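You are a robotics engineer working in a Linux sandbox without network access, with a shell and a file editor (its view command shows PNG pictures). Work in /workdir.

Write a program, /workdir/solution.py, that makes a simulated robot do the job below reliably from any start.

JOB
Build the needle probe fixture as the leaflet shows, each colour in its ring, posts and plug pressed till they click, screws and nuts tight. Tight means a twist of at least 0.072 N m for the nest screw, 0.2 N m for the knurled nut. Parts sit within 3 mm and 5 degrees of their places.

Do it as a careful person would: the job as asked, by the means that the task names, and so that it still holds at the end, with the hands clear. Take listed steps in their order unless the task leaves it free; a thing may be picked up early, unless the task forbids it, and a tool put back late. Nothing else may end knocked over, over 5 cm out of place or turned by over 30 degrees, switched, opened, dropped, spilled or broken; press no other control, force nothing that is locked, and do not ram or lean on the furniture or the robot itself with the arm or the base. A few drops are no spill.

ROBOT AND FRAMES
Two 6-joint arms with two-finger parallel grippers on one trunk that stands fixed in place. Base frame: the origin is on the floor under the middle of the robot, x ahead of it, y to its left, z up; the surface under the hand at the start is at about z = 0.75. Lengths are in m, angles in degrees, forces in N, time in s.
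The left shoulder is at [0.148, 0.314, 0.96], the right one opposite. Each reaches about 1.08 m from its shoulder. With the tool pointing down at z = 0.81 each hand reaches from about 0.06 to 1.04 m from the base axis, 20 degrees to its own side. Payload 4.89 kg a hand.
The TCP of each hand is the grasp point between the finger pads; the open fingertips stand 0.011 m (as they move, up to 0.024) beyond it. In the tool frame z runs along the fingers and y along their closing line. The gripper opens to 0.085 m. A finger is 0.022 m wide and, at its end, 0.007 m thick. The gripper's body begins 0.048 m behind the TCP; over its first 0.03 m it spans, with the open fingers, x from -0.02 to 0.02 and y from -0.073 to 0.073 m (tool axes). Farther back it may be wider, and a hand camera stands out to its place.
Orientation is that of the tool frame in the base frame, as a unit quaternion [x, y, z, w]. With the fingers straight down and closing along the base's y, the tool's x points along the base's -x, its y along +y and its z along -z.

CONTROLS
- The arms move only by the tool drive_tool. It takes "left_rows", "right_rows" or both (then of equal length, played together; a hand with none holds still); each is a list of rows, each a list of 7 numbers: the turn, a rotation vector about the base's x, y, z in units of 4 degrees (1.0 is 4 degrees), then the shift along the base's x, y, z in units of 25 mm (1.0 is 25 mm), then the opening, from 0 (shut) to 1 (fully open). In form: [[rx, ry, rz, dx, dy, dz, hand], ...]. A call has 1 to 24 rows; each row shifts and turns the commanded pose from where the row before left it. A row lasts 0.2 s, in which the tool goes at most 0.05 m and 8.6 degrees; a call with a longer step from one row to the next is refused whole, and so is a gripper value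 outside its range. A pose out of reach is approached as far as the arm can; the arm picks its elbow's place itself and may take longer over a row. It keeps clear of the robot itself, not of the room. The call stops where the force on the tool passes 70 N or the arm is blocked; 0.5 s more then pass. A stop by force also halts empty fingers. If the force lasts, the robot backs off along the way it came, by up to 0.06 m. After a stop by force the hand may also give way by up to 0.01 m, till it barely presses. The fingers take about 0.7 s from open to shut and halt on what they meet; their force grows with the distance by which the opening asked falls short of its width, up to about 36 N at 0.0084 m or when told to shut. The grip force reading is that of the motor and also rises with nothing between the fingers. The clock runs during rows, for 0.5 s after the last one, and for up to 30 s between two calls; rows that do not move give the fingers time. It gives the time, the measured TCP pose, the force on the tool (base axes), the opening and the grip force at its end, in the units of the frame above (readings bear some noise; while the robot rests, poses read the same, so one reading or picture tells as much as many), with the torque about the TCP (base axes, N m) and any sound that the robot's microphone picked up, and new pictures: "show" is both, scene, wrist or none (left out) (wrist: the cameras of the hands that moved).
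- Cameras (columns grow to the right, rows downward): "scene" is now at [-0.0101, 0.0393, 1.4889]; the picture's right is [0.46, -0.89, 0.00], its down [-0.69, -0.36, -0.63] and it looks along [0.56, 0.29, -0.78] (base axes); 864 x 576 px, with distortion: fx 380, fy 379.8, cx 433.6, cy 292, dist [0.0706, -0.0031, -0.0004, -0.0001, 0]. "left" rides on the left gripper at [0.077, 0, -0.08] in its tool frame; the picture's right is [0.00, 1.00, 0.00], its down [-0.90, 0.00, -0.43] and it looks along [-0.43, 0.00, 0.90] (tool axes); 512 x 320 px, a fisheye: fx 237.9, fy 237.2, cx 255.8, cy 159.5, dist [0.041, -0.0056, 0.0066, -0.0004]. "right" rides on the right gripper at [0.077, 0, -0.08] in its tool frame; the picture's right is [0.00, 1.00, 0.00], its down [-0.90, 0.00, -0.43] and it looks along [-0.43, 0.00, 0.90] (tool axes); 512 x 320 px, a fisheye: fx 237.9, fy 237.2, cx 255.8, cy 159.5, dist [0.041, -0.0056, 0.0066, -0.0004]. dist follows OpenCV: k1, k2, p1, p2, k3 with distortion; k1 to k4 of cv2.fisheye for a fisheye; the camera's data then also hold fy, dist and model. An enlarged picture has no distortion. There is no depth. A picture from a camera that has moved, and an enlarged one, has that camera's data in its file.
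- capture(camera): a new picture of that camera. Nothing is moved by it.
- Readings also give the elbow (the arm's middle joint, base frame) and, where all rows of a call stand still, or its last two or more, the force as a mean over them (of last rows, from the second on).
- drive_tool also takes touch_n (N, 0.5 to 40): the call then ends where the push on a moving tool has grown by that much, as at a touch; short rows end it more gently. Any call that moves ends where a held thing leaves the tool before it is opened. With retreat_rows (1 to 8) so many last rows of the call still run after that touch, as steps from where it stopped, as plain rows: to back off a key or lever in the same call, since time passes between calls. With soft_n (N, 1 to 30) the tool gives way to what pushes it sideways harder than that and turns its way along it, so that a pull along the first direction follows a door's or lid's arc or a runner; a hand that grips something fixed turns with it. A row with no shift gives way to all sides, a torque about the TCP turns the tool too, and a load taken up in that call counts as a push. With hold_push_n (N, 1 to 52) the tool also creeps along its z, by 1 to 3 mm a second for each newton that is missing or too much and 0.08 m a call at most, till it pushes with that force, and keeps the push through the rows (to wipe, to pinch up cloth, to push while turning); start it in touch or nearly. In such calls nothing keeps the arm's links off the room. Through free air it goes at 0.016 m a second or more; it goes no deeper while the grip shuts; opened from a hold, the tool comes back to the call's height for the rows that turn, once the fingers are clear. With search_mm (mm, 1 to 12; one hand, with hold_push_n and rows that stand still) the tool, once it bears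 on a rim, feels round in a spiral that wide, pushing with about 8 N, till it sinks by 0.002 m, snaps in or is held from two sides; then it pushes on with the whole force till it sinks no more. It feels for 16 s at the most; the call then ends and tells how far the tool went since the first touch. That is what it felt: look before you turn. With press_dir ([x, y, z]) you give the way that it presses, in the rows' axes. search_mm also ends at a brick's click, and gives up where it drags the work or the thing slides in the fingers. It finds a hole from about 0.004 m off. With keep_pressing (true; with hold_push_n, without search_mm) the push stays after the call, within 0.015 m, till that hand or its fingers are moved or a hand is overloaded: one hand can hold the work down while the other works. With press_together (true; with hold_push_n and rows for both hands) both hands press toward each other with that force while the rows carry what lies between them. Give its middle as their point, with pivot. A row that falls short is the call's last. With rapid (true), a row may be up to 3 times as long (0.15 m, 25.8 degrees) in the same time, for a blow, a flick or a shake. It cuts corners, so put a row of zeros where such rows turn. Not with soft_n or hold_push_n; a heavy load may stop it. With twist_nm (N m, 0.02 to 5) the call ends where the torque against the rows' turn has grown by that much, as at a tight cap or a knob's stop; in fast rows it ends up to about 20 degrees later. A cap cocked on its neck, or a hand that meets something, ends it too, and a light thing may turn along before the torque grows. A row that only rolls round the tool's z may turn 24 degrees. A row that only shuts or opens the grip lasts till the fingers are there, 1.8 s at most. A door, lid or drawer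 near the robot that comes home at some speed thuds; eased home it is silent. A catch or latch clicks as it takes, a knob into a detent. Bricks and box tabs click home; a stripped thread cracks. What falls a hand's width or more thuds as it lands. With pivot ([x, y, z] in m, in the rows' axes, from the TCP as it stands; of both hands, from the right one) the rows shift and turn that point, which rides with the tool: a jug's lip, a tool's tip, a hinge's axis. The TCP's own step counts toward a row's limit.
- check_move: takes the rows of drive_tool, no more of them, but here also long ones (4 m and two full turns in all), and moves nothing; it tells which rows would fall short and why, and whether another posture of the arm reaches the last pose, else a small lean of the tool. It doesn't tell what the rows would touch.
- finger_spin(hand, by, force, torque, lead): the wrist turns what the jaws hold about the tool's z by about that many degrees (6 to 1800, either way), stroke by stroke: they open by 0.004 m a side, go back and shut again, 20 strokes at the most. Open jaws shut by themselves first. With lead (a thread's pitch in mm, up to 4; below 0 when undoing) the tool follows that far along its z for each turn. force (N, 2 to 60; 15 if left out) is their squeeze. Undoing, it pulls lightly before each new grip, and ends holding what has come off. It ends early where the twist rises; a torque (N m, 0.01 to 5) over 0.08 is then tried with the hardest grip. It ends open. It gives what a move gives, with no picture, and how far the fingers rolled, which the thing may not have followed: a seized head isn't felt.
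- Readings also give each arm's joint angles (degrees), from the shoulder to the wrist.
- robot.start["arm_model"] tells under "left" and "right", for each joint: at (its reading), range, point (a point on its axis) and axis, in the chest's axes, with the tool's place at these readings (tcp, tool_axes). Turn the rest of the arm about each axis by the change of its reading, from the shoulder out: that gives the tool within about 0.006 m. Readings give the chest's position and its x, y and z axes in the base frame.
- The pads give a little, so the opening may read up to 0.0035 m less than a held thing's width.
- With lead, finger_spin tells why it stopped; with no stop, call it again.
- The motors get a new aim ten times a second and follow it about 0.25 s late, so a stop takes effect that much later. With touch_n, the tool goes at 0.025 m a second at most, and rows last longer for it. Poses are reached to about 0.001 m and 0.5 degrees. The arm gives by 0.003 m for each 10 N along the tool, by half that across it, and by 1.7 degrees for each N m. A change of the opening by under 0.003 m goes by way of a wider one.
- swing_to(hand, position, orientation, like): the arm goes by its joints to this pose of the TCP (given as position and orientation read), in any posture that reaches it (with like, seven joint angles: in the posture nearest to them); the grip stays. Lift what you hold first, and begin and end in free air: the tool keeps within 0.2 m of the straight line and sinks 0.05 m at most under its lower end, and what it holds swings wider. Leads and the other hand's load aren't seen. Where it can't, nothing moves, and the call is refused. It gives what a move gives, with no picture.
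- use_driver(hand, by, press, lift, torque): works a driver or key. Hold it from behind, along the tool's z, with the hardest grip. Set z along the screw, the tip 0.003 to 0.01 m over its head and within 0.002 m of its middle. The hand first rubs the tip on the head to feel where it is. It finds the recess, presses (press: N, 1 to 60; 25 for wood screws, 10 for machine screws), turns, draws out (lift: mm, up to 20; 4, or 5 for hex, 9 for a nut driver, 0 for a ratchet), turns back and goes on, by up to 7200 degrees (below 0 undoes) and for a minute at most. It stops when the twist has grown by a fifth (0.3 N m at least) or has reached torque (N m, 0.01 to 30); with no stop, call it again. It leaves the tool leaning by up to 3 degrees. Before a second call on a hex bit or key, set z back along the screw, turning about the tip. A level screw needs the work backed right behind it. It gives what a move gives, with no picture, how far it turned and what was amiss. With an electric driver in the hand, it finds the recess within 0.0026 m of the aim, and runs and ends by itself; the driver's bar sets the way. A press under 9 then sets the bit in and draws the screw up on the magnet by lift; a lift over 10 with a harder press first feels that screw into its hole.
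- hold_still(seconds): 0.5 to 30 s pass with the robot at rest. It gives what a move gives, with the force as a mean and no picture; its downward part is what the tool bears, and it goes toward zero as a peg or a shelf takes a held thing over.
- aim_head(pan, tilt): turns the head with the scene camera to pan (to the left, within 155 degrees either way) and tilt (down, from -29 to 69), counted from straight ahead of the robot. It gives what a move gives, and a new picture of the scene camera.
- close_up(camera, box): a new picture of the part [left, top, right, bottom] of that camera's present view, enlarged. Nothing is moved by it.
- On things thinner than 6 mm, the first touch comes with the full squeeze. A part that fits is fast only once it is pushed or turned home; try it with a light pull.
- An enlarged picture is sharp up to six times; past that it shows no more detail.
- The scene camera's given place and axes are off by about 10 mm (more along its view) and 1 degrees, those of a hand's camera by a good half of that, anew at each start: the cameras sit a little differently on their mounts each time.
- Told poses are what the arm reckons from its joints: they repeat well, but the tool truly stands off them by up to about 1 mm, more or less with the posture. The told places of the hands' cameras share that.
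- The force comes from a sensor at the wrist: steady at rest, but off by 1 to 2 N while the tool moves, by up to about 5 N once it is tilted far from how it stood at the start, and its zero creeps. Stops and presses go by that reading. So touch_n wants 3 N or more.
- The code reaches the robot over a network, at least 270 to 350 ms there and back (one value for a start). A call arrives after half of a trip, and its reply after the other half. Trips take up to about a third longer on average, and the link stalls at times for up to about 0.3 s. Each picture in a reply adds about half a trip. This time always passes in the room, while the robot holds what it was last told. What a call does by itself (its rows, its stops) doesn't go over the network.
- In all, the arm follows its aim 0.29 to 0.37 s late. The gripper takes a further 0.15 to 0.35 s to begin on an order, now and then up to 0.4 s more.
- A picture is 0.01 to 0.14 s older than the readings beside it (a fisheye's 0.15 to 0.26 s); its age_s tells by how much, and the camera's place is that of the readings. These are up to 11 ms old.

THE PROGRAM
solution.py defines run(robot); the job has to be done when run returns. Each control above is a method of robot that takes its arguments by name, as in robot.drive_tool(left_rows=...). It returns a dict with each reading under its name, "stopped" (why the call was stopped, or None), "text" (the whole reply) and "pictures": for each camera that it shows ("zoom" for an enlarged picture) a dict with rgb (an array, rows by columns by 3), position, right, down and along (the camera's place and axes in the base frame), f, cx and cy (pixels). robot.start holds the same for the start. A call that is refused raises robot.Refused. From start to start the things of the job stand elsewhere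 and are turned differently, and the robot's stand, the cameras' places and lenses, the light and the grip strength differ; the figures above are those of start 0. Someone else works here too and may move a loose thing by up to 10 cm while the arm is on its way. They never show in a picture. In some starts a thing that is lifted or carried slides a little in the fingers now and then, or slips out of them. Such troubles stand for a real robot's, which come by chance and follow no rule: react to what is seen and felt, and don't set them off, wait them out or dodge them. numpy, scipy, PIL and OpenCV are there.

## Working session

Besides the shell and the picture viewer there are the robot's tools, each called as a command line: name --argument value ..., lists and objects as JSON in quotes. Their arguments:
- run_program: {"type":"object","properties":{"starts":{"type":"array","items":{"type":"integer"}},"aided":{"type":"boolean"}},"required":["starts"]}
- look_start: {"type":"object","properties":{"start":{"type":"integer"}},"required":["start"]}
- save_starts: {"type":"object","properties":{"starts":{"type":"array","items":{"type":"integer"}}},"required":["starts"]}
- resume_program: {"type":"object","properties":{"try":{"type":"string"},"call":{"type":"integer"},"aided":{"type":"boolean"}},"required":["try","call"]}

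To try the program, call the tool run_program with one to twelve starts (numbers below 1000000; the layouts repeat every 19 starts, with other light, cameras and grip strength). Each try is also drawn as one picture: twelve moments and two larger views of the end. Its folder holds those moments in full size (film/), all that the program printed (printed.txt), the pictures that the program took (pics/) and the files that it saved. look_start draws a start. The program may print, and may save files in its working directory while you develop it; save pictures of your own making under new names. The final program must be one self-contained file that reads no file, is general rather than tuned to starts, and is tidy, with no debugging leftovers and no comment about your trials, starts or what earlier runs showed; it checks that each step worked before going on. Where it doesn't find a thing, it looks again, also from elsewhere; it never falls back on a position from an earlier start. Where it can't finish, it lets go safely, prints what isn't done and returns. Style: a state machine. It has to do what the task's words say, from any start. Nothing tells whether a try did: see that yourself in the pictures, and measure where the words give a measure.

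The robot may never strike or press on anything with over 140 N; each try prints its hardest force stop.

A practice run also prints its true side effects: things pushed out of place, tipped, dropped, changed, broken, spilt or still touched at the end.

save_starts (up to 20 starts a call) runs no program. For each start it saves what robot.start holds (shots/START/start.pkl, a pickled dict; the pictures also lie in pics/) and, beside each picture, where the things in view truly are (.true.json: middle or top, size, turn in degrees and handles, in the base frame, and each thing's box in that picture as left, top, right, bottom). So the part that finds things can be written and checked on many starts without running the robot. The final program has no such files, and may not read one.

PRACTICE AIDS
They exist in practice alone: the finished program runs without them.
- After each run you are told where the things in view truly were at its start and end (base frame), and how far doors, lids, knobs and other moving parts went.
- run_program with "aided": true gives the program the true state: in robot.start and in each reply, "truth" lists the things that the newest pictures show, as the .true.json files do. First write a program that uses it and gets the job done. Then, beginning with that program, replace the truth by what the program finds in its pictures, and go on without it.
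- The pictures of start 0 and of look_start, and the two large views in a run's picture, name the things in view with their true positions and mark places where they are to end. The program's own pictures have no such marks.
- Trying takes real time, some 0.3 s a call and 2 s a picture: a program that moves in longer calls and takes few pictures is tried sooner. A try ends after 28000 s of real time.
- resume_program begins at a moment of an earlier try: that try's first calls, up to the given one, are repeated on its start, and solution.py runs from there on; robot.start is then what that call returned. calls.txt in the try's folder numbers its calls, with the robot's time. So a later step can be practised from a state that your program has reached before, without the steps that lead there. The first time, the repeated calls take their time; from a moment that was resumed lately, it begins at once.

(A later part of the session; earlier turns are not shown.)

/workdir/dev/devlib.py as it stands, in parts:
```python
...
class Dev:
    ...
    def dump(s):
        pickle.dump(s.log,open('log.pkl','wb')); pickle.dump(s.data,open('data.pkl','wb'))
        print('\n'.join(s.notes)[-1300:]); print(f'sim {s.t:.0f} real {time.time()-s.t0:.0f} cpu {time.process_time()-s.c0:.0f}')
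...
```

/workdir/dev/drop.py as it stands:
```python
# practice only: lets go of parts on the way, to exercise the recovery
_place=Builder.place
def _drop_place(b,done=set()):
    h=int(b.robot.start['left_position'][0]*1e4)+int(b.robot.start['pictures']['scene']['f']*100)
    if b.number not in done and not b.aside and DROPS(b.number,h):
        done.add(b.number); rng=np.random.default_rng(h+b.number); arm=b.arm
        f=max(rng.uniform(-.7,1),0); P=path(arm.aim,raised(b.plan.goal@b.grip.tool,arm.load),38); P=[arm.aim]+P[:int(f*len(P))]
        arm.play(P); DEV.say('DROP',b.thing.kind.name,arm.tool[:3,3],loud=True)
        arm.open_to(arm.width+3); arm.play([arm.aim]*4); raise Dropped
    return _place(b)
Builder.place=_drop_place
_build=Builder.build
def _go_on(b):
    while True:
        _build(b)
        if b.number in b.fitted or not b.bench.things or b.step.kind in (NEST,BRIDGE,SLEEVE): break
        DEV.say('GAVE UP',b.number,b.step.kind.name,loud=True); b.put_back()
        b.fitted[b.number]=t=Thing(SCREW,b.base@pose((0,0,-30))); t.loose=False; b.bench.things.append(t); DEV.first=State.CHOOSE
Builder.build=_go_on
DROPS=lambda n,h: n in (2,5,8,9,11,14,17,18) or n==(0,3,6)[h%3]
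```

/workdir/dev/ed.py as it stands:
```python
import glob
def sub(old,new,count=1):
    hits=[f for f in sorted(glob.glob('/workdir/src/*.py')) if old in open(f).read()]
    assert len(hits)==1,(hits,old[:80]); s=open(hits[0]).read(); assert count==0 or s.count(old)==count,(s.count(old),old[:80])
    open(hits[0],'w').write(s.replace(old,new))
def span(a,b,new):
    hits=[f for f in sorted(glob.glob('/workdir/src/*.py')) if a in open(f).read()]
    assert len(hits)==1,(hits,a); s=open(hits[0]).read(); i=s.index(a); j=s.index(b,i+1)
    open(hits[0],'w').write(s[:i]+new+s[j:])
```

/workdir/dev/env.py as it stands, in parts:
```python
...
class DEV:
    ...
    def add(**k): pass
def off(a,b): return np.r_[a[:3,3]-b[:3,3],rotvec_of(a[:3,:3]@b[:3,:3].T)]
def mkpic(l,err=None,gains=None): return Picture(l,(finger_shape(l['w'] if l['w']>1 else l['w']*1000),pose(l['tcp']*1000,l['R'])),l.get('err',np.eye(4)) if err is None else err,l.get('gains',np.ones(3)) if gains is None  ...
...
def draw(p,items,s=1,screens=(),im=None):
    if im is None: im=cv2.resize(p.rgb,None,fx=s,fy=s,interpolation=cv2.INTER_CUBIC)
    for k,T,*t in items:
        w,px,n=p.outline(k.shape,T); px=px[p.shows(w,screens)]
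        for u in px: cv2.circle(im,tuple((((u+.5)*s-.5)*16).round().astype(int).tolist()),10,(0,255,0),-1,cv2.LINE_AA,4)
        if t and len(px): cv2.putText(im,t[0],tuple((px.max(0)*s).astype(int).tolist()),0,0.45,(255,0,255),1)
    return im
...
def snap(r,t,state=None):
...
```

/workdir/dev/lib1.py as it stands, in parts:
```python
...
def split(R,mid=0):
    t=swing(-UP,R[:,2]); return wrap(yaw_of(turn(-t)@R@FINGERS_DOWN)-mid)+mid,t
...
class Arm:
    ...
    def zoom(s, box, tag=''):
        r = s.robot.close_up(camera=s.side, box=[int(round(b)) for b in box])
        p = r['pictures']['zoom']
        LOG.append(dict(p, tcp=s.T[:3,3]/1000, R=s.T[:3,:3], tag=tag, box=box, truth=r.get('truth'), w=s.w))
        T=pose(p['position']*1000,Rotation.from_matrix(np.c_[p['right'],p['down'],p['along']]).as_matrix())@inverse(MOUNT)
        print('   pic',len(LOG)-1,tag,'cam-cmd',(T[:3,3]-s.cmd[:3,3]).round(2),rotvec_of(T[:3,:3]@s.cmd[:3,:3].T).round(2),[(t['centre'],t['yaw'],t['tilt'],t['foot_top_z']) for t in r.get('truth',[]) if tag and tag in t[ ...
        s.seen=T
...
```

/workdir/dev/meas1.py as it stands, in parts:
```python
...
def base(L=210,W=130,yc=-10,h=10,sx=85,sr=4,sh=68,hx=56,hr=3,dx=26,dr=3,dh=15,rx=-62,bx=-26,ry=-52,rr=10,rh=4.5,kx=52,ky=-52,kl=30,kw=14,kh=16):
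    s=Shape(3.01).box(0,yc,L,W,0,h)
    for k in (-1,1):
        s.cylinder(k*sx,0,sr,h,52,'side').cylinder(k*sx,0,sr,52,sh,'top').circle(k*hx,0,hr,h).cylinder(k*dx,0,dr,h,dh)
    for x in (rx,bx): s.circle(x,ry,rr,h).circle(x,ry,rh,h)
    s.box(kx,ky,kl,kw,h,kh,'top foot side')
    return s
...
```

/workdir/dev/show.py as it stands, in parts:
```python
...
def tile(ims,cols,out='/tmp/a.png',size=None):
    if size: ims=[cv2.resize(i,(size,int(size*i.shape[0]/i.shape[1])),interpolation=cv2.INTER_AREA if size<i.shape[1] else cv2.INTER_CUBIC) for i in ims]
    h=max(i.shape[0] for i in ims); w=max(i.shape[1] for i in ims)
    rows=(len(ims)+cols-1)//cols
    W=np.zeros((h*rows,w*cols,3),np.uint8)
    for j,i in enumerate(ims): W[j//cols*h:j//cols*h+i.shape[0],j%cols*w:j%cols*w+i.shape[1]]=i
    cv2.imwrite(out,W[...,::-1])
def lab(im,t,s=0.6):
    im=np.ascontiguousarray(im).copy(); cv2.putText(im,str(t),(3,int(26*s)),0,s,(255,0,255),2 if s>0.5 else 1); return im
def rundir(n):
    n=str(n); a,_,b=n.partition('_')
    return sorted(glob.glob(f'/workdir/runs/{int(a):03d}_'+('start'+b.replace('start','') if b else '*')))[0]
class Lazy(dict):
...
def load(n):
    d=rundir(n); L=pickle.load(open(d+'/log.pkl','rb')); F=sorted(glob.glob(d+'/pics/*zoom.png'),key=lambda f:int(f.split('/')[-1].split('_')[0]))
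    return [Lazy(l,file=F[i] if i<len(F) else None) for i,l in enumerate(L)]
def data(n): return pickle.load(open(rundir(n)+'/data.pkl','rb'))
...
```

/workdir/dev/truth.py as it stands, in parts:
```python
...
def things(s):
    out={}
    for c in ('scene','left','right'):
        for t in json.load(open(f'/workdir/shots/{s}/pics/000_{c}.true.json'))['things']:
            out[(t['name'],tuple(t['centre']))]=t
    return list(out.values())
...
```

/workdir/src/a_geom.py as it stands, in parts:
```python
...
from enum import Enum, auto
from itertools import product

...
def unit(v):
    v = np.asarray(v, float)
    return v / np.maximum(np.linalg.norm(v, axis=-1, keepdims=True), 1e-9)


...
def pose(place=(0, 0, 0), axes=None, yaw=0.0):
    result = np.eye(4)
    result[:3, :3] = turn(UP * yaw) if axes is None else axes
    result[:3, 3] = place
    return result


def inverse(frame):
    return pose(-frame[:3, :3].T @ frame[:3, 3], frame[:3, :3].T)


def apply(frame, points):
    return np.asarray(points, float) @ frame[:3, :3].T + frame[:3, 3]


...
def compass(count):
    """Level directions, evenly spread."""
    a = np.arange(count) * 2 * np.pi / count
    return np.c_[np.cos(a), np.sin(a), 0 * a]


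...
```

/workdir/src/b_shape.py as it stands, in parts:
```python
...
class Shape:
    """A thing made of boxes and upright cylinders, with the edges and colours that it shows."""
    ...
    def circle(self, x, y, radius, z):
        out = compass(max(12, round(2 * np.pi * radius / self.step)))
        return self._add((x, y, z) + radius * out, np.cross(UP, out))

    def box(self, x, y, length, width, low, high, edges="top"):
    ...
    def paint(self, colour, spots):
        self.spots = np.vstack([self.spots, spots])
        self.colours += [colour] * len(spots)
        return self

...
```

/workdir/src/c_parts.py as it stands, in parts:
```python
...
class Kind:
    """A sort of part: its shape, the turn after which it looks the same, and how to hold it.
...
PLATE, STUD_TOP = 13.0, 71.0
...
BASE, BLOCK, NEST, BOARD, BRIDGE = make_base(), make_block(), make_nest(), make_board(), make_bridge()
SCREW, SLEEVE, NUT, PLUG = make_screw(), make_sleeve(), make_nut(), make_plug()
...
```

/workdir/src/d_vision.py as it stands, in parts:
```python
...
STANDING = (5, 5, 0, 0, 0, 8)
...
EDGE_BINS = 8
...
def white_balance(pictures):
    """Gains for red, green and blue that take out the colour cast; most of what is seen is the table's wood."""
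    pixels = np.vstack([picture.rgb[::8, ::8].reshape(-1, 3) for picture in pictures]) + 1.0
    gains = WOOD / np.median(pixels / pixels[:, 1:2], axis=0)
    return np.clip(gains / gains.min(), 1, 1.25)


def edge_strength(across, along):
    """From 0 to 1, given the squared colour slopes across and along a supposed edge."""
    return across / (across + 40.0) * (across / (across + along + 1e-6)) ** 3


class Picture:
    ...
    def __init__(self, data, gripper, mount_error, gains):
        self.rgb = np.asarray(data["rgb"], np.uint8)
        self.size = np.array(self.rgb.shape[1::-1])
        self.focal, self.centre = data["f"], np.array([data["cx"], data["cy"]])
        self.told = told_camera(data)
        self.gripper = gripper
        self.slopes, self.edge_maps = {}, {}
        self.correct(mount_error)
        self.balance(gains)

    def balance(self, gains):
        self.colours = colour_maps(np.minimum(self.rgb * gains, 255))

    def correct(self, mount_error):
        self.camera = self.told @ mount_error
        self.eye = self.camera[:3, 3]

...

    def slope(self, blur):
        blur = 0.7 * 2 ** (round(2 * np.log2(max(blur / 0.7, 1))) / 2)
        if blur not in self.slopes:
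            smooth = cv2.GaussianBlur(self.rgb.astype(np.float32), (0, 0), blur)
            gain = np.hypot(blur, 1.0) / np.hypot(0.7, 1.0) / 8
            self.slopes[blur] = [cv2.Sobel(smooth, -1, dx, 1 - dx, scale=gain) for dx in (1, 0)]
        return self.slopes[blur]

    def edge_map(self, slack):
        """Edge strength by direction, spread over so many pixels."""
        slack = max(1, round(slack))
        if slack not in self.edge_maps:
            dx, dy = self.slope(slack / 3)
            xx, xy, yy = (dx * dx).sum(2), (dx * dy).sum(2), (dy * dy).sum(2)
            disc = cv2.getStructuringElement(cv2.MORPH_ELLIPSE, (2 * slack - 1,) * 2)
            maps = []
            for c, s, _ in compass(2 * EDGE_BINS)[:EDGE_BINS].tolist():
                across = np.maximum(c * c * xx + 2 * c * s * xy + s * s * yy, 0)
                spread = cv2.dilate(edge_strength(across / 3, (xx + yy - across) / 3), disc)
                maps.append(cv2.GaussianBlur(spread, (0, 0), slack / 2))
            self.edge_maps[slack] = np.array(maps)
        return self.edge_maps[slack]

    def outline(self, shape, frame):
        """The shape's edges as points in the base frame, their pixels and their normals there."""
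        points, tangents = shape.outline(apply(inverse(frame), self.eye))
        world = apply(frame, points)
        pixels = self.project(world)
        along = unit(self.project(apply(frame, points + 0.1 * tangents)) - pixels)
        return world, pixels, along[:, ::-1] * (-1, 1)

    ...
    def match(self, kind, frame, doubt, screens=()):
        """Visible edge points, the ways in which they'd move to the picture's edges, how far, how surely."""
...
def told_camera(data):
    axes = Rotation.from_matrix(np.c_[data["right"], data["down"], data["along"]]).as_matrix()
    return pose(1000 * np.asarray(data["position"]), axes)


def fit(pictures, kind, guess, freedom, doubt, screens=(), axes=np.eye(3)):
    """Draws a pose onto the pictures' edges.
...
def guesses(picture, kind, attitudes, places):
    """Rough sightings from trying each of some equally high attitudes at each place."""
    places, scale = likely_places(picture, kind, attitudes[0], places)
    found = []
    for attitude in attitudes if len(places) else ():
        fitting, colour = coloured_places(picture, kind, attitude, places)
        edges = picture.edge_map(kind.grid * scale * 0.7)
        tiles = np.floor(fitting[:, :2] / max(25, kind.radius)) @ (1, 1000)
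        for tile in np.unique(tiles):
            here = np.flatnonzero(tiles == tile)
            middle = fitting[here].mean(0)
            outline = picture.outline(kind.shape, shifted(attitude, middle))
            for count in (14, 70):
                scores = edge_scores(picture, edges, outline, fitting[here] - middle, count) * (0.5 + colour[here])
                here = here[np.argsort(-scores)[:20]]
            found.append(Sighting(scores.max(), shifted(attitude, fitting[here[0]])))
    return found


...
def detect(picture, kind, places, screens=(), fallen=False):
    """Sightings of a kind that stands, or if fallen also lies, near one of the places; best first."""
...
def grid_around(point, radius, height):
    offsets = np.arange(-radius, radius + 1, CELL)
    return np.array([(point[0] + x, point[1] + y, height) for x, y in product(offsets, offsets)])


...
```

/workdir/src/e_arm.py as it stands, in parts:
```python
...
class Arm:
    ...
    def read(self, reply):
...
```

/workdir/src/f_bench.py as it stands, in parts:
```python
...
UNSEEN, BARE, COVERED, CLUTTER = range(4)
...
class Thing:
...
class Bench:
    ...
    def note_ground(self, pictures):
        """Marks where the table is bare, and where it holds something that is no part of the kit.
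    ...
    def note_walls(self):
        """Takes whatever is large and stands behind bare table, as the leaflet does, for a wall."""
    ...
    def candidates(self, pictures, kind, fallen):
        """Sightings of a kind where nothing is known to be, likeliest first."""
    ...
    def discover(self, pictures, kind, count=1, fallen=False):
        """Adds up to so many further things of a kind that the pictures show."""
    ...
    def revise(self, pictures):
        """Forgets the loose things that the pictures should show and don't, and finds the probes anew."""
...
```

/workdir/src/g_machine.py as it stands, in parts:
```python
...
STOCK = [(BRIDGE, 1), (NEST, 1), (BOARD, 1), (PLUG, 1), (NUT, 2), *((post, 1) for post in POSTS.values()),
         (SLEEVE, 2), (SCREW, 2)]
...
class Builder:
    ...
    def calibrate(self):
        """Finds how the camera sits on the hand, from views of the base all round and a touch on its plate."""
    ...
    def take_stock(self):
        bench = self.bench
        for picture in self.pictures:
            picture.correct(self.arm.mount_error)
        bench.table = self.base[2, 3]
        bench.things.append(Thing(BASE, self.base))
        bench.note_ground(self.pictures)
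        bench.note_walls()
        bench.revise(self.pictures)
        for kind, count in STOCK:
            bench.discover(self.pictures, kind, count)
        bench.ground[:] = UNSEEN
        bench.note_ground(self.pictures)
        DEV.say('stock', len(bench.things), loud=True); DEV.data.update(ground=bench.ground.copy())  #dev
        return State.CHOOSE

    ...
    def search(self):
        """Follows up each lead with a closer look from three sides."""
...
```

```bash
cd /workdir; for r in 86 107 129 149; do echo == $r; grep -v "^[0-9]*      \. \|   pic " runs/021_start$r/trace.txt | tail -14 | cut -c1-220; tail -2 runs/021_start$r/trace.txt | cut -c1-200; stat -c '%y' runs/021_start$r/trace.txt; done; free -m; ps aux --sort=-rss | head -8 | cut -c1-200; dmesg 2>/dev/null | tail -8
```

```text
== 86
178   seen 0.65 [ 0.2  0.4  0.   0.   0.  -0. ]
178 GRASP 2 screw
194 PLACE 2 screw
195 DROP screw [543.9 264.2 879. ]
199 PLACE screw Dropped() [543.9 264.2 879. ]
199 RECOVER 2 screw
200 CHOOSE 2 screw
200 SEARCH 2 screw
214   cand screw [(0.19, 534, 263, 755, 178), (0.36, 721, 194, 756, 13), (0.15, 618, 309, 775, 172), (0.23, 624, 291, 772, 122), (0.22, 624, 308, 771, 124), (0.14, 671, 312, 782, 0), (0.14, 664, 369, 782, 0), (0.11, 677,
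273   cand screw [(0.33, 530, 262, 754, 167), (0.35, 1058, 102, 758, 53), (0.35, 1059, 102, 758, 53), (0.46, 792, 265, 757, 6), (0.27, 884, 104, 756, 162), (0.36, 882, 106, 760, 120), (0.27, 648, 673, 756, 72), (0.37, 62
320   cand screw [(0.32, 531, 262, 752, 170), (0.15, 627, 310, 773, 165), (0.11, 620, 316, 780, 0), (0.15, 669, 312, 782, 0), (0.13, 663, 369, 782, 0), (0.13, 663, 320, 782, 0), (0.03, 595, 203, 815, 70), (0.11, 669, 361
320   cand screw []
368   cand screw [(0.26, 793, 102, 754, 174), (0.26, 790, 150, 754, 162), (0.28, 926, 87, 754, 82), (0.25, 791, 130, 753, 155), (0.12, 815, 315, 785, 156), (0.11, 815, 319, 786, 60), (0.08, 775, 341, 785, 165), (0.08, 77
428   cand screw [(0.44, 783, 274, 761, 11), (0.32, 784, 281, 755, 172), (0.31, 604, 722, 757, 102), (0.28, 647, 726, 753, 100), (0.26, 647, 664, 755, 163), (0.33, 630, 300, 773, 72), (0.3, 647, 721, 759, 29), (0.25, 776
479      . [775.9 312.7 958.2] y-80 l12 w84.8 g0.0 F[-0.7, 0.7, -0.3] M[-0.12, -0.1, 0.01] 
479    pic 46 SEARCH screw
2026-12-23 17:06:46.310121438 +0000
== 107
229   seen 0.63 [-0.6  0.4  0.   0.   0.  -0. ]
229 GRASP 1 screw
245 PLACE 1 screw
248 PLACE screw Dropped() [693.5 277.2 879.8]
248 RECOVER 1 screw
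250 CHOOSE 1 screw
250 SEARCH 1 screw
266   cand screw [(0.17, 779, 428, 783, 90), (0.15, 772, 424, 786, 169), (0.11, 823, 341, 753, 83), (0.28, 626, 293, 768, 86), (0.26, 628, 310, 769, 104), (0.15, 622, 290, 780, 0), (0.26, 626, 290, 768, 86), (0.19, 631, 
312   cand screw [(0.13, 550, 402, 782, 81), (0.11, 551, 402, 783, 84), (0.1, 773, 428, 784, 170), (0.06, 771, 435, 790, 0), (0.06, 557, 410, 790, 0), (0.25, 656, 310, 774, 98), (0.12, 775, 428, 786, 92), (0.12, 775, 428
370   cand screw [(0.37, 867, 157, 758, 111), (0.33, 1001, 573, 754, 123), (0.27, 869, 155, 756, 136), (0.25, 1002, 573, 754, 167), (0.24, 812, 332, 761, 0), (0.16, 772, 431, 790, 0), (0.21, 805, 249, 761, 0), (0.35, 625
405   cand screw [(0.35, 1078, 160, 753, 89), (0.31, 1088, 160, 753, 85), (0.28, 747, 199, 754, 175), (0.24, 1083, 146, 755, 92), (0.21, 747, 198, 761, 0), (0.22, 1082, 176, 754, 169), (0.21, 1080, 176, 754, 85)]
405   cand screw []
412   cand screw [(0.26, 813, 326, 761, 0), (0.1, 772, 422, 790, 0), (0.0, 777, 427, 783, 177), (0.19, 706, 350, 774, 84), (0.17, 706, 336, 774, 84), (0.14, 679, 324, 781, 0), (0.13, 679, 402, 775, 173), (0.13, 679, 373,
444   cand screw [(0.29, 551, 402, 784, 89), (0.25, 550, 399, 791, 7), (0.21, 550, 397, 785, 171), (0.2, 872, 162, 754, 137), (0.24, 582, 759, 768, 157), (0.25, 624, 286, 774, 152), (0.25, 774, 656, 769, 107), (0.24, 774
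490      . [543.5 441.5 981. ] y-80 l12 w85.0 g0.0 F[-0.3, -0.8, 0.0] M[0.14, -0.04, 0.01] 
490    pic 52 SEARCH screw
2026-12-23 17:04:41.966127022 +0000
== 129
239 DROP screw [464.8  83.9 878.3]
242 PLACE screw Dropped() [464.8  83.9 878.3]
242 RECOVER 2 screw
244 CHOOSE 2 screw
244 SEARCH 2 screw
258   cand screw [(0.35, 479, 85, 753, 81), (0.33, 479, 85, 754, 73), (0.34, 646, 246, 767, 66), (0.17, 472, 84, 755, 131), (0.15, 475, 85, 761, 0), (0.2, 612, 281, 774, 0), (0.24, 481, 85, 752, 162), (0.21, 623, 285, 77
303   cand screw [(0.33, 481, 85, 751, 169), (0.24, 1026, 535, 755, 86), (0.17, 478, 83, 761, 0), (0.16, 1064, 76, 761, 0), (0.23, 699, 519, 754, 98), (0.19, 813, 496, 790, 0), (0.28, 797, 274, 761, 0), (0.21, 794, 195, 
351   cand screw [(0.3, 479, 85, 754, 73), (0.33, 480, 85, 750, 97), (0.28, 481, 85, 752, 165), (0.27, 481, 86, 752, 166), (0.16, 475, 85, 761, 0), (0.18, 620, 211, 790, 85), (0.0, 619, 200, 813, 170)]
351   cand screw []
351   cand screw []
396   cand screw [(0.34, 970, 567, 754, 166), (0.3, 1072, 604, 761, 0), (0.29, 971, 564, 761, 0), (0.28, 978, 573, 753, 173), (0.23, 484, 352, 783, 81), (0.28, 646, 724, 757, 156), (0.18, 486, 345, 785, 155), (0.17, 800,
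396   cand screw []
396   cand screw []
442   cand screw [(0.33, 699, 310, 774, 76), (0.1, 477, 351, 790, 0), (0.09, 482, 357, 790, 0), (0.09, 482, 344, 790, 0), (0.2, 424, 533, 767, 80), (0.19, 432, 542, 767, 95), (0.19, 432, 542, 767, 96), (0.24, 687, 312, 7
498      . [ 799.7  582.4 1044.3] y-80 l12 w85.1 g0.0 F[0.5, -0.9, 1.1] M[0.15, 0.08, 0.0] 
498    pic 55 SEARCH screw
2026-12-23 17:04:23.218127864 +0000
== 149
696   check nut 0.50 [ 0.1 -0.1  7.7 -0.   0.2  0. ]
696 TURN_NUT 8 nut
696 CHOOSE 8 nut
696 APPROACH 9 black probe
696   plan 1.17 aside False tool [609.2  85.3 821. ] 44.98 [ 0. -0.  0.] goal 0.15 [ 0. -0.  0.]
700   seen 0.40 [-0.4  0.2  0.   0.   0.   0. ]
700 GRASP 9 black probe
714 PLACE 9 black probe
716 DROP black probe [637.1 186.8 907. ]
719 PLACE black probe Dropped() [637.1 186.7 907.1]
719 RECOVER 9 black probe
721 CHOOSE 9 black probe
721 SEARCH 9 black probe
735   cand black probe [(0.27, 707, 81, 756, 83), (0.26, 732, 199, 756, 100), (0.27, 707, 199, 756, 104), (0.22, 707, 140, 755, 91), (0.2, 705, 81, 758, 101)]
792      . [ 724.9  745.3 1045.2] y-0 l12 w85.3 g0.0 F[-1.0, -0.1, 0.1] M[0.03, -0.15, -0.02] 
792    pic 78 SEARCH black probe
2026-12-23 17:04:28.662127619 +0000
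               total        used        free      shared  buff/cache   available
Mem:            3984         318        3743          13          94        3666
Swap:              0           0           0
USER       PID %CPU %MEM    VSZ   RSS TTY      STAT START   TIME COMMAND
root         1  0.3  0.3  65880 13780 ?        S<Ll 11:12   1:23 /process_api --firecracker-init --addr 0.0.0.0:2024 --max-ws-buffer-size 32768 --block-local-connections --log-vsock-port 5002 --contro
agent     5893  0.0  0.1   7112  4240 ?        R    17:20   0:00 ps aux --sort=-rss
agent      446  0.0  0.0   6084  3568 ?        Ss   11:12   0:00 bash /dev/fd/3
agent     5895  0.0  0.0   7696  3408 ?        S    17:20   0:00 cut -c1-200
agent     5865  0.0  0.0   6084  3340 ?        S    17:20   0:00 bash /dev/fd/3
agent     5894  0.0  0.0   7696  3316 ?        S    17:20   0:00 head -8
```

```bash
cd /workdir/dev
cat v2.py | head -40; cat > m1.py <<'E'
from env import *
import resource
DEV.quiet=True; DEV.data={}
rss=lambda: resource.getrusage(0).ru_maxrss//1024
r='20_57'; L=load(r); b=snap(r,69,'TAKE_STOCK'); print(rss()); b.pictures=[mkpic(l,gains=b.arm.gains) for l in L[:8]]; print(rss())
t=time.process_time(); b.take_stock(); print('stock',rss(),time.process_time()-t,len(b.bench.things))
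p=b.pictures[0] if b.pictures else None
if p: print(list(p.slopes),list(p.edge_maps),{k:v.dtype for k,v in p.colours.items()})
P=[mkpic(l) for l in L[42:50]]; t=time.process_time(); b.bench.revise(P); print('revise',rss(),time.process_time()-t); t=time.process_time(); b.bench.candidates(P,SCREW,True); print('cand',rss(),time.process_time()-t)
E
python3 m1.py
```

```text
from env import *
def stock(r):
    L=load(r); D=data(r); P=[mkpic(l,D['err'],D['gains']) for l in L[:8]]
    b=Bench(); b.table=D['base'][2,3]; b.things.append(Thing(BASE,D['base'])); DEV.quiet=True; out=[]; b.note_ground(P); b.note_walls(); t0=time.time()
    b.revise(P); out.append(' '.join(f'{t.kind.name[0]}{t.quality:.2f}' for t in b.things[1:]))
    cand=b.candidates
    for kind,n in STOCK:
        C=cand(P,kind,False); b.candidates=lambda *a:C; b.discover(P,kind,n); A=b.loose(kind); rv=[s for s in C if b.is_free(kind,s.pose)]
        out.append(f"{kind.name} "+' '.join(f"{a.quality:.2f}" for a in A)+(' MISSING' if len(A)<n else '')+(f" (margin {min(b.rank(kind,Sighting(a.quality,a.pose)) for a in A)-b.rank(kind,rv[0]):.2f} q{rv[0].quality:.2f})" if rv and A else ''))
    print(r,'; '.join(out),f'{time.time()-t0:.0f}s',flush=True)
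    return b,P
def gmap(b):
    im=np.array([[0,0,0],[200,180,140],[120,120,160],[200,60,60]],np.uint8)[b.ground]; im[b.heights()>b.table+.1]=(60,160,255); im[cells_of(b.walls)]=(0,255,0); return im[::-1,::-1]
if __name__=='__main__':
    for r in sys.argv[1:]: stock(r)
97
217
stock 584 36.250725294 22
[0.9899494936611666, 1.4, 0.7] [3, 2, 1] {'red': dtype('float32'), 'orange': dtype('float32'), 'brass': dtype('float32'), 'yellow': dtype('float32'), 'green': dtype('float32'), 'blue': dtype('float32'), 'black': dtype('float32'), 'steel': dtype('float32'), 'pale': dtype('float32'), 'white': dtype('float32'), 'wood': dtype('float32')}
revise 754 13.724133527000006
cand 850 150.85667693800002
```

```bash
cd /workdir/dev; python3 - <<'E'
from ed import *
sub('from itertools import product','from functools import lru_cache\nfrom itertools import product')
sub('''        self.slopes, self.edge_maps = {}, {}
''','')
span('    def slope(self, blur):','    def outline(self, shape, frame):','''    def slope(self, blur):
        return self.slope_at(round(2 * np.log2(max(blur / 0.7, 1))))

    @lru_cache(maxsize=12)
    def slope_at(self, level):
        blur = 0.7 * 2 ** (level / 2)
        smooth = cv2.GaussianBlur(self.rgb.astype(np.float32), (0, 0), blur)
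        gain = np.hypot(blur, 1.0) / np.hypot(0.7, 1.0) / 8
        return [cv2.Sobel(smooth, -1, dx, 1 - dx, scale=gain) for dx in (1, 0)]

    @lru_cache(maxsize=2)
    def edge_map(self, slack):
        """Edge strength by direction, spread over so many pixels."""
        dx, dy = self.slope(slack / 3)
        xx, xy, yy = (dx * dx).sum(2), (dx * dy).sum(2), (dy * dy).sum(2)
        disc = cv2.getStructuringElement(cv2.MORPH_ELLIPSE, (2 * slack - 1,) * 2)
        maps = []
        for c, s, _ in compass(2 * EDGE_BINS)[:EDGE_BINS].tolist():
            across = np.maximum(c * c * xx + 2 * c * s * xy + s * s * yy, 0)
            spread = cv2.dilate(edge_strength(across / 3, (xx + yy - across) / 3), disc)
            maps.append(cv2.GaussianBlur(spread, (0, 0), slack / 2))
        return np.array(maps)

''')
sub('picture.edge_map(kind.grid * scale * 0.7)','picture.edge_map(max(1, round(kind.grid * scale * 0.7)))')
sub('''        bench = self.bench
        for picture in self.pictures:
            picture.correct(self.arm.mount_error)
        bench.table = self.base[2, 3]
        bench.things.append(Thing(BASE, self.base))
        bench.note_ground(self.pictures)
        bench.note_walls()
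        bench.revise(self.pictures)
        for kind, count in STOCK:
            bench.discover(self.pictures, kind, count)
        bench.ground[:] = UNSEEN
        bench.note_ground(self.pictures)
''','''        bench, pictures, self.pictures = self.bench, self.pictures, []
        for picture in pictures:
            picture.correct(self.arm.mount_error)
        bench.table = self.base[2, 3]
        bench.things.append(Thing(BASE, self.base))
        bench.note_ground(pictures)
        bench.note_walls()
        bench.revise(pictures)
        for kind, count in STOCK:
            bench.discover(pictures, kind, count)
        bench.ground[:] = UNSEEN
        bench.note_ground(pictures)
''')
E
python3 m1.py & ls ../runs/021_start129/pics | head -5;  ls ../runs/021_start129/.link | head -5; for r in 86 107 129 149; do echo == $r; grep "DROP\|Dropped\|found\|GAVE\|no plan\|fail\|pic .* SEARCH" ../runs/021_start$r/trace.txt | cut -c1-100 | awk '/pic/{printf "%s ",$3; next}{print ""; print}' | grep -v '^$'; done; wait
```

```text
000_left.json
000_left.png
000_right.json
000_right.png
000_scene.json
answer0
answer1
answer10
answer100
answer101
== 86
195 DROP screw [543.9 264.2 879. ]
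199 PLACE screw Dropped() [543.9 264.2 879. ]
21 22 23 24 25 26 27 28 29 30 31 32 33 34 35 36 37 38 39 40 41 42 43 44 45 46 
== 107
112 PLACE nest Dropped() [611.7 462.3 866.3]
13 14 15 
131 found nest [593.2 495.8 765.8] 6.67
200 PLACE screw Dropped() [680.8 397.8 878.1]
223 check failed screw
248 PLACE screw Dropped() [693.5 277.2 879.8]
29 30 31 32 33 34 35 36 37 38 39 40 41 42 43 44 45 46 47 48 49 50 51 52 
== 129
108 DROP nest [586.1 572.5 866.5]
112 PLACE nest Dropped() [586.2 572.5 866.5]
13 14 15 
130 found nest [585.3 572.5 758.1] 0.45
239 DROP screw [464.8  83.9 878.3]
242 PLACE screw Dropped() [464.8  83.9 878.3]
25 26 27 28 29 30 31 32 33 34 35 36 37 38 39 40 41 42 43 44 45 46 47 48 49 50 51 52 53 54 55 
== 149
187 DROP screw [633.2  36.6 878.3]
190 PLACE screw Dropped() [633.2  36.6 878.3]
21 22 23 
206 found screw [632.8  36.8 761. ] 0.00
300 DROP board [600.5 475.4 872.9]
304 PLACE board Dropped() [600.3 475.7 872.7]
29 30 31 
320 found board [585.3 462.1 758.4] 7.31
421 DROP sleeve [722.4 364.6 881.1]
425 PLACE sleeve Dropped() [722.3 364.3 881.2]
41 42 43 
440 found sleeve [721.7 363.7 778.3] 0.00
624 DROP nut [509.3 129.7 869.6]
627 PLACE nut Dropped() [510.1 129.9 869.6]
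60 61 62 
643 found nut [510.3 129.7 759.2] 0.00
716 DROP black probe [637.1 186.8 907. ]
719 PLACE black probe Dropped() [637.1 186.7 907.1]
68 69 70 71 72 73 74 75 76 77 78 
98
217
stock 328 39.648959756 22
revise 406 13.042934799000001
cand 408 154.92084046
```

```bash
cd /workdir; awk '/APPROACH 0 nest/{f=1} /SEARCH 1 screw/{exit} f{print}' runs/021_start107/trace.txt | cut -c1-200 | grep -v "^[0-9]*      \. .*w8[45]"; ls runs/021_start107/pics | sed -n 7,10p; cat runs/021_start107/pics/$(ls runs/021_start107/pics | sed -n 7p)
```

```text
68 APPROACH 0 nest
68   plan 4.80 aside False tool [559.6 545.3 775.5] -68.23 [ 0.4 -0.5  0. ] goal -89.92 [ 0. -0.  0.]
94    pic 12 APPROACH nest
94   seen 0.87 [ 0.4  0.7 -1.2 -0.5  0.7 -0.1]
94 GRASP 0 nest
98      . [560.2 545.8 866.3] y-68 l0 w72.4 g0.0 F[-0.4, 0.2, 0.3] M[-0.03, -0.05, 0.0] 
103      . [560.6 546.2 774.1] y-68 l0 w72.4 g0.2 F[-0.3, -0.1, -0.4] M[0.0, -0.02, 0.02] 
105      . [560.5 546.1 774.2] y-68 l0 w58.0 g15.0 F[0.0, 0.2, -0.1] M[0.01, 0.03, 0.03] 
107      . [560.5 546.1 774.3] y-68 l0 w58.0 g24.7 F[0.0, -0.1, -0.1] M[-0.08, 0.05, 0.0] 
110      . [560.2 546.1 866.6] y-68 l0 w58.0 g24.6 F[-0.1, -0.1, -1.3] M[-0.01, 0.0, 0.0] 
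110 PLACE 0 nest
112      . [611.7 462.3 866.3] y-77 l0 w0.0 g20.4 F[-0.6, 0.3, -0.2] M[-0.05, -0.08, 0.01] stopped in row 4 : the held thing left the tool; cmd is now the measured one
112 PLACE nest Dropped() [611.7 462.3 866.3]
112 RECOVER 0 nest
114      . [611.7 462.3 866.2] y-77 l0 w6.1 g0.1 F[0.0, 0.0, -0.4] M[-0.01, 0.01, 0.01] 
114 CHOOSE 0 nest
114 SEARCH 0 nest
119    pic 13 SEARCH nest
123    pic 14 SEARCH nest
131    pic 15 SEARCH nest
131   cand nest [(0.83, 593, 496, 766, 7), (0.83, 593, 496, 766, 7), (0.47, 592, 496, 766, 7), (0.44, 594, 496, 758, 0), (0.38, 595, 501, 758, 4), (0.11, 622, 382, 779, 16)]
131 found nest [593.2 495.8 765.8] 6.67
131 CHOOSE 0 nest
131 APPROACH 0 nest
131   plan 5.28 aside False tool [592.7 497.6 782.1] -75.33 [-6.4 -1.9  0. ] goal -89.92 [ 0. -0.  0.]
143    pic 16 APPROACH nest
143   seen 0.87 [ 0.5  0.3  0.  -0.4  0.4 -0. ]
143 GRASP 0 nest
147      . [593.  498.9 867.4] y-76 l7 w72.0 g0.1 F[-0.5, -0.2, -0.2] M[0.04, -0.06, 0.01] 
152      . [593.3 499.  782.1] y-76 l7 w72.0 g0.1 F[-0.1, -0.3, -0.3] M[0.05, -0.01, 0.01] 
154      . [593.3 499.  782.2] y-76 l7 w58.0 g14.5 F[-0.3, -0.6, -0.3] M[0.08, -0.03, 0.02] 
156      . [593.3 499.  782.2] y-76 l7 w58.0 g24.2 F[-0.6, -0.4, -0.2] M[0.07, -0.06, 0.02] 
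159      . [592.9 498.8 874.3] y-76 l7 w58.0 g24.5 F[-0.4, -0.4, -2.1] M[0.05, -0.05, 0.0] 
159 PLACE 0 nest
161      . [680.2 349.9 866.2] y-90 l0 w58.0 g24.0 F[-0.3, 0.0, -0.8] M[-0.01, -0.03, 0.01] 
161    pic 17 PLACE nest
161     held 0.73 [-0.8  0.6  0.5  0.1] 0.73 [-0.8  0.6  0.6  0.1] 0.74 [-0.9  0.6  0.8  0. ]
161   in hand nest 0.73 [-0.8  0.6  0.5 -0.   0.1 -0. ]
161    pic 18 PLACE nest
161   base 0.82 [ 0.2 -0.2  0.   0.   0.  -0.1]
164      . [680.  351.  866.6] y-90 l0 w58.0 g24.7 F[-0.3, -0.2, -1.0] M[0.02, -0.04, 0.01] 
170      . [680.3 351.3 787.8] y-90 l0 w58.0 g24.6 F[-0.5, 0.1, 0.5] M[-0.18, 0.04, 0.0] stopped in row 18 : TOUCH; cmd now lies on the row's line, as far along as the tool got
170   seat nest 0.29
172      . [680.3 351.3 787.9] y-90 l0 w63.7 g0.1 F[0.0, 0.2, -0.3] M[-0.03, 0.0, 0.01] 
174      . [679.8 351.  866.5] y-90 l0 w63.7 g0.0 F[-0.2, 0.4, -0.1] M[-0.05, -0.03, -0.01] 
174 CHECK 0 nest
175    pic 19 CHECK nest
175   check nest 0.83 [ 0.2 -0.3  0.3 -0.2  0.1  0.2]
175   fitted nest True 0.33
175 CHOOSE 0 nest
175 APPROACH 1 screw
175   plan 8.79 aside False tool [721.5 -18.9 786.2] 0.00 [  0. -15.   0.] goal 89.93 [15. -0.  0.]
181    pic 20 APPROACH screw
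181   seen 0.71 [-0.5 -0.3  0.   0.   0.   0. ]
181 GRASP 1 screw
186      . [721.5 -18.9 867.9] y0 l15 w23.0 g0.0 F[-1.2, -0.4, -0.4] M[0.07, -0.17, 0.01] 
191      . [721.1 -19.  786.5] y0 l15 w23.0 g0.1 F[-1.1, -0.6, -0.2] M[0.09, -0.16, 0.02] 
192      . [721.1 -19.1 786.7] y-0 l15 w8.6 g13.8 F[-0.6, -0.7, -0.1] M[0.1, -0.1, 0.02] 
194      . [721.  -19.  786.7] y0 l15 w8.6 g13.7 F[-0.5, 0.1, 0.0] M[-0.01, -0.09, 0.0] 
196      . [720.9 -19.4 879.6] y-0 l15 w8.6 g13.7 F[-0.7, -1.0, -0.9] M[0.16, -0.11, 0.03] 
196 PLACE 1 screw
200      . [680.8 397.8 878.1] y89 l15 w0.0 g18.7 F[-0.5, 0.9, 0.0] M[-0.17, -0.05, 0.0] stopped in row 16 : the held thing left the tool; cmd is now the measured one
200 PLACE screw Dropped() [680.8 397.8 878.1]
200 RECOVER 1 screw
202      . [680.8 397.9 877.8] y89 l15 w6.1 g0.1 F[-0.5, 0.4, 0.4] M[-0.12, -0.06, -0.01] 
202 CHECK 1 screw
204    pic 21 CHECK screw
204   check screw 0.12 [-0. -0.  4. -0. -0.  0.]
204    pic 22 CHECK screw
204   base 0.80 [0.1 0.3 0.  0.  0.  0.2]
209    pic 23 CHECK screw
209   check screw 0.13 [-0.   0.  -0.8  0.  -0.1  0. ]
209    pic 24 CHECK screw
209   base 0.75 [-0.5 -0.1  0.   0.   0.  -0. ]
214    pic 25 CHECK screw
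214   check screw 0.11 [-0.   0.   5.3 -0.2  0.   0. ]
214    pic 26 CHECK screw
214   base 0.79 [0.6 0.1 0.  0.  0.  0.1]
223    pic 27 CHECK screw
223   check screw 0.12 [-0.1 -0.   6.   0.2 -0.  -0. ]
223 check failed screw
223 CHOOSE 1 screw
223 APPROACH 1 screw
223   plan 8.80 aside False tool [809.7 103.5 786.2] -0.00 [ -0. -15.   0.] goal 90.16 [15.  0. -0.]
229    pic 28 APPROACH screw
229   seen 0.63 [-0.6  0.4  0.   0.   0.  -0. ]
229 GRASP 1 screw
234      . [808.9 103.5 868.3] y-0 l15 w22.7 g0.1 F[-0.8, -0.3, -0.1] M[0.06, -0.11, -0.01] 
238      . [808.5 104.1 786.4] y-0 l15 w22.7 g0.1 F[-0.9, -0.7, -0.4] M[0.11, -0.12, 0.03] 
241      . [808.5 104.1 786.3] y-0 l15 w8.6 g14.5 F[-0.6, -0.8, 0.3] M[0.12, -0.06, 0.03] 
242      . [808.5 104.1 786.3] y-0 l15 w8.6 g24.2 F[-0.9, -0.6, 0.1] M[0.1, -0.12, 0.02] 
245      . [808.7 104.  878.8] y-0 l15 w8.6 g24.8 F[-0.8, -0.4, -0.5] M[0.06, -0.11, 0.01] 
245 PLACE 1 screw
248      . [693.5 277.2 879.8] y52 l11 w0.0 g20.1 F[-0.1, -0.5, 0.7] M[0.01, 0.01, 0.0] heard: thud stopped in row 13 : the held thing left the tool; cmd is now the measured one
248 PLACE screw Dropped() [693.5 277.2 879.8]
248 RECOVER 1 screw
250      . [693.7 277.3 879.2] y52 l11 w6.1 g0.0 F[-0.2, 0.6, 0.0] M[-0.12, -0.02, 0.0] 
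250 CHOOSE 1 screw
005_zoom.json
005_zoom.png
007_zoom.json
007_zoom.png
{"position": [0.3666, 0.745, 1.1288], "right": [-0.001, 1.0, 0.0023], "down": [0.7947, -0.0006, 0.6071], "along": [0.6071, 0.0024, -0.7947], "f": 471.5, "cx": 258.1, "cy": 369.6, "age_s": 0.234}
```

```bash
cd /workdir/dev; python3 - <<'E'
from show import *
def pics(r): return sorted(glob.glob(rundir(r)+'/pics/*zoom.png'),key=lambda f:int(f.split('/')[-1].split('_')[0]))
ims=[lab(cv2.imread(pics(r)[i])[...,::-1],f'{r} {i}') for r,i in (('21_86',21),('21_129',25),('21_107',29),('21_107',31),('21_149',68),('21_149',69))]
tile(ims,3)
E
```

```text
(no output)
```

View /tmp/a.png

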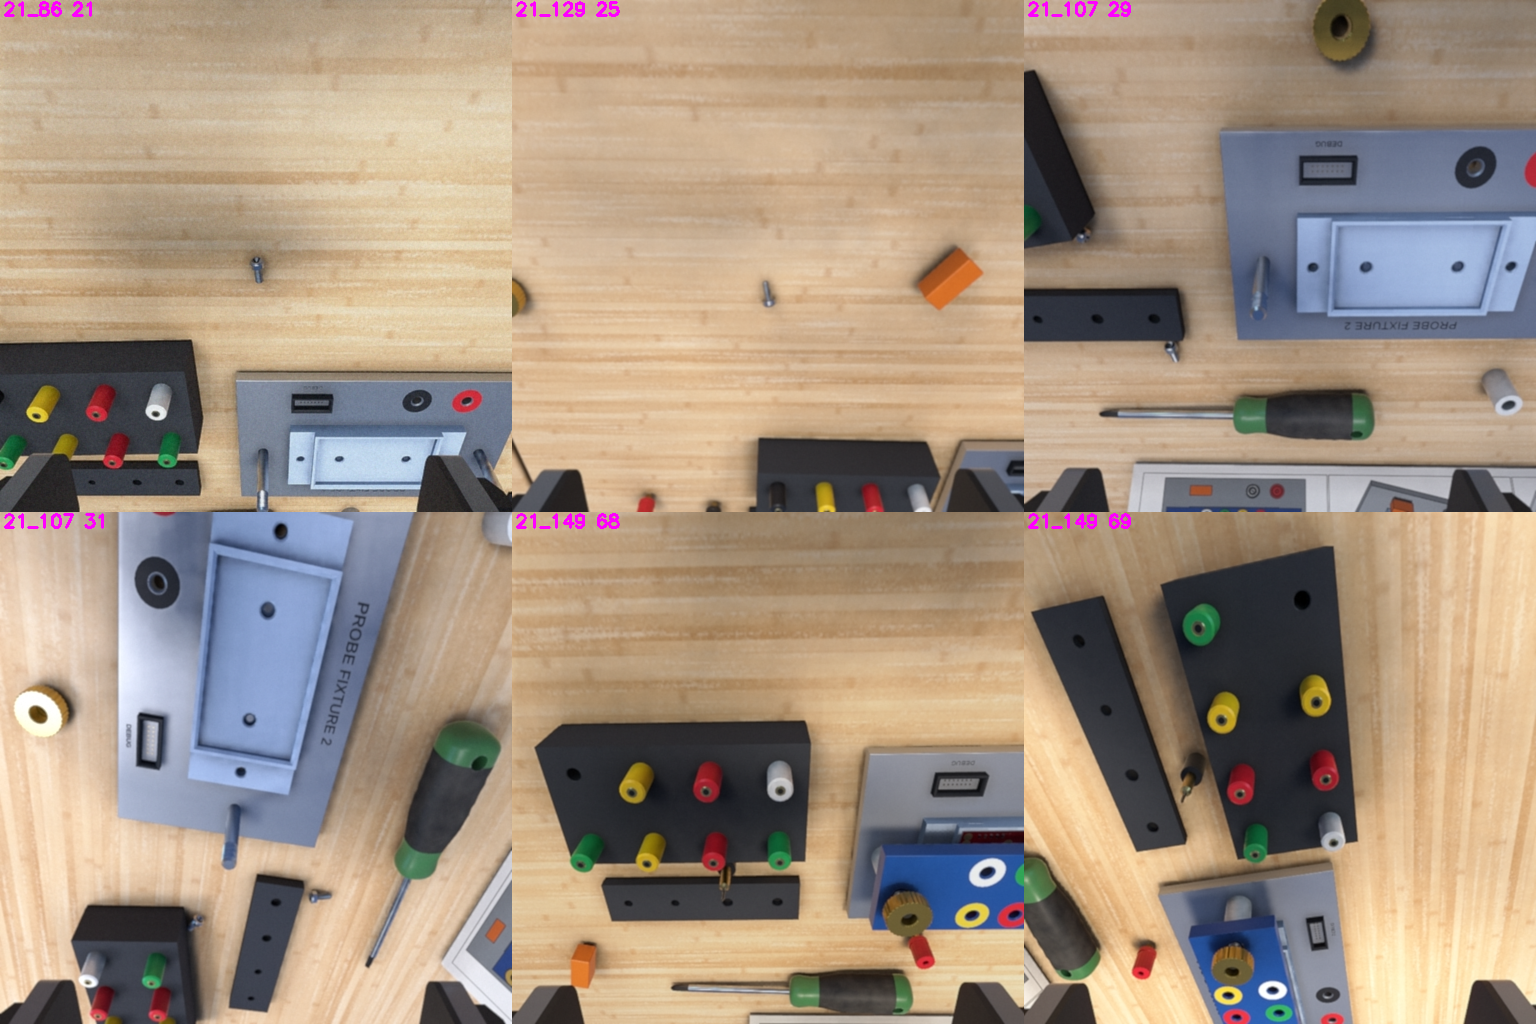

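```bash
cd /workdir/dev
cat > rebuild.py <<'E'
"""makes log.pkl/data.pkl for a run that left only pics and trace"""
from env import *
import json,re
DEV.quiet=True; DEV.data={}
for r in sys.argv[1:]:
    d=rundir(r); F=sorted(glob.glob(d+'/pics/*zoom.png'),key=lambda f:int(f.split('/')[-1].split('_')[0])); tr=open(d+'/trace.txt').read()
    tags={int(m[2]):(float(m[1]),m[3]) for m in re.finditer(r'(\d+)    pic (\d+) (.*)',tr)}
    mount=snap('20_57',69).arm.mount; L=[]
    for i,f in enumerate(F[:len(tags)]):
        j=json.load(open(f[:-3]+'json')); T=told_camera(j)@inverse(mount)
        L.append(Lazy(j,rgb=None,file=f,tcp=T[:3,3]/1000,R=T[:3,:3],w=85,tag=tags[i][1],t=tags[i][0],truth=None))
    m=re.search(r'cal \[(.*?)\] \[(.*?)\] (\S+)',tr); bp=np.array(m[2].split(),float)
    P=[mkpic(l) for l in L[:12]]; g=white_balance(P[:8]); [p.balance(g) for p in P]
    B=pose(bp,yaw=float(m[3])); fr=[detect(p,BASE,grid_around(apply(B,BASE.anchor),32,bp[2]))[0].pose for p in P[8:]]
    err,base,mis=calibrate(P[8:],fr,bp[2]+PLATE); print(r,off(err,np.eye(4)),m[1],mis)
    pickle.dump([dict(l,rgb=None,err=err,gains=g) for l in L],open(d+'/log.pkl','wb')); pickle.dump(dict(err=err,gains=g,base=base),open(d+'/data.pkl','wb'))
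E
python3 rebuild.py 21_86 21_107 21_129 21_149; python3 - <<'E'
import json,glob
for f in sorted(glob.glob('/workdir/shots/*/pics/*.true.json'))[:40]:
    j=json.load(open(f)); ts=j if isinstance(j,list) else j.get('things',j)
    for t in ts:
        if 'holder' in t['name'] or 'driver' in t['name']: print(f.split('/')[3],{k:v for k,v in t.items() if k!='box'})
E
```

```text
21_86 [ 4.67  6.97  1.68 -0.68  0.33 -0.23]  4.7  7.   1.7 -0.7  0.3 -0.2 0.104348193711026
21_107 [ 3.42 -3.2  -4.64  0.1   0.02 -0.36]  3.4 -3.2 -4.6  0.1  0.  -0.4 0.13423354578058413
21_129 [-0.85 -0.28  7.87 -0.22  0.14  0.25] -0.8 -0.3  7.9 -0.2  0.1  0.3 0.10848614964228616
21_149 [-0.51  0.72 11.86  0.16 -0.09  0.51] -0.5  0.7 11.9  0.2 -0.1  0.5 0.11272936346428825
```

```bash
cd /workdir/dev; python3 - <<'E'
from env import *
seen=set()
for r in ('20_42','20_57','18_3','18_7'):
    for l in load(r)[:12]:
        for t in l['truth'] or []:
            if (r,t['name']) not in seen and ('holder' in t['name'] or 'driver' in t['name'] or (r=='20_42' and ('screw' in t['name'] or 'leaf' in t['name'] or 'stand' in t['name']))): print(r,{k:v for k,v in t.items() if k!='box'})
            seen.add((r,t['name']))
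print({n for r,n in seen})
E
```

```text
20_42 {'name': 'nest screw', 'centre': [0.637, 0.353, 0.758], 'size': [0.009, 0.009, 0.016], 'yaw': -102.0, 'tilt': 0, 'foot_top_z': [0.75, 0.766]}
{'red needle probe', 'knurled nut', 'red binding post', 'black needle probe', 'green needle probe', 'nest screw', 'yellow needle probe', 'board nest', 'white needle probe', 'target board', 'probe bridge', 'spacer sleeve'}
```

```bash
cd /workdir/dev; cat > h1.py <<'E'
from env import *
def ray(p,u): return p.eye,unit(p.camera[:3,:3]@np.r_[(np.array(u)-p.centre)/p.focal,1])
def tri(*a):
    A=np.zeros((3,3)); b=np.zeros(3)
    for e,d in a: M=np.eye(3)-np.outer(d,d); A+=M; b+=M@e
    return np.linalg.solve(A,b)
if __name__=='__main__':
    L=load('21_149'); P=[mkpic(L[i]) for i in (68,69,70)]; tb=data('21_149')['base'][2,3]
    H=np.array([tri(ray(P[0],a),ray(P[1],b)) for a,b in (((116,391),(55,129)),((163,391),(82,198)),((216,390),(108,263)),((266,390),(129,316)))]); print(H,tb,np.linalg.norm(np.diff(H,axis=0),axis=1))
    T=pose((*H.mean(0)[:2],tb),yaw=np.degrees(np.arctan2(*(H[3]-H[0])[1::-1])))
    def mk(a,b,h,s,r):
        sh=Shape(4).box(0,0,a,b,0,h,"top side foot").paint("black",[(0,0,h)])
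        for x in (-1.5,-.5,.5,1.5): sh.circle(x*s,0,r,h)
        return Kind('h',sh,180,grid=4)
    v=np.array([125,28,H[:,2].mean()-tb,np.linalg.norm(H[3]-H[0])/3,3.])
    for dbt in (2,1,.6,.4):
        T=fit(P,mk(*v),T,STANDING,3); sc=lambda v: np.mean([p.match(mk(*v),T,dbt)[3].mean() for p in P]); best=sc(v)
        for i in range(5):
            for st in (dbt/2,-dbt/2):
                while (s:=sc(w:=v+np.eye(5)[i]*st))>best: best,v=s,w
        print(best,v)
    tile([draw(p,[(mk(*v),T)]) for p in P],3)
E
python3 h1.py
```

```text
[[718.42  85.7  761.4 ]
 [718.88 119.49 761.15]
 [719.19 157.73 760.19]
 [718.84 193.9  761.15]] 749.7 [33.8  38.25 36.18]
0.6096582099125755 [139.    29.    14.27  36.07   3.  ]
0.5711553825772214 [139.    32.5   13.27  36.07   3.  ]
0.5804122851246579 [139.6   32.2   11.77  35.77   3.3 ]
0.6894110250091368 [139.6   33.2   11.17  35.97   3.3 ]
```

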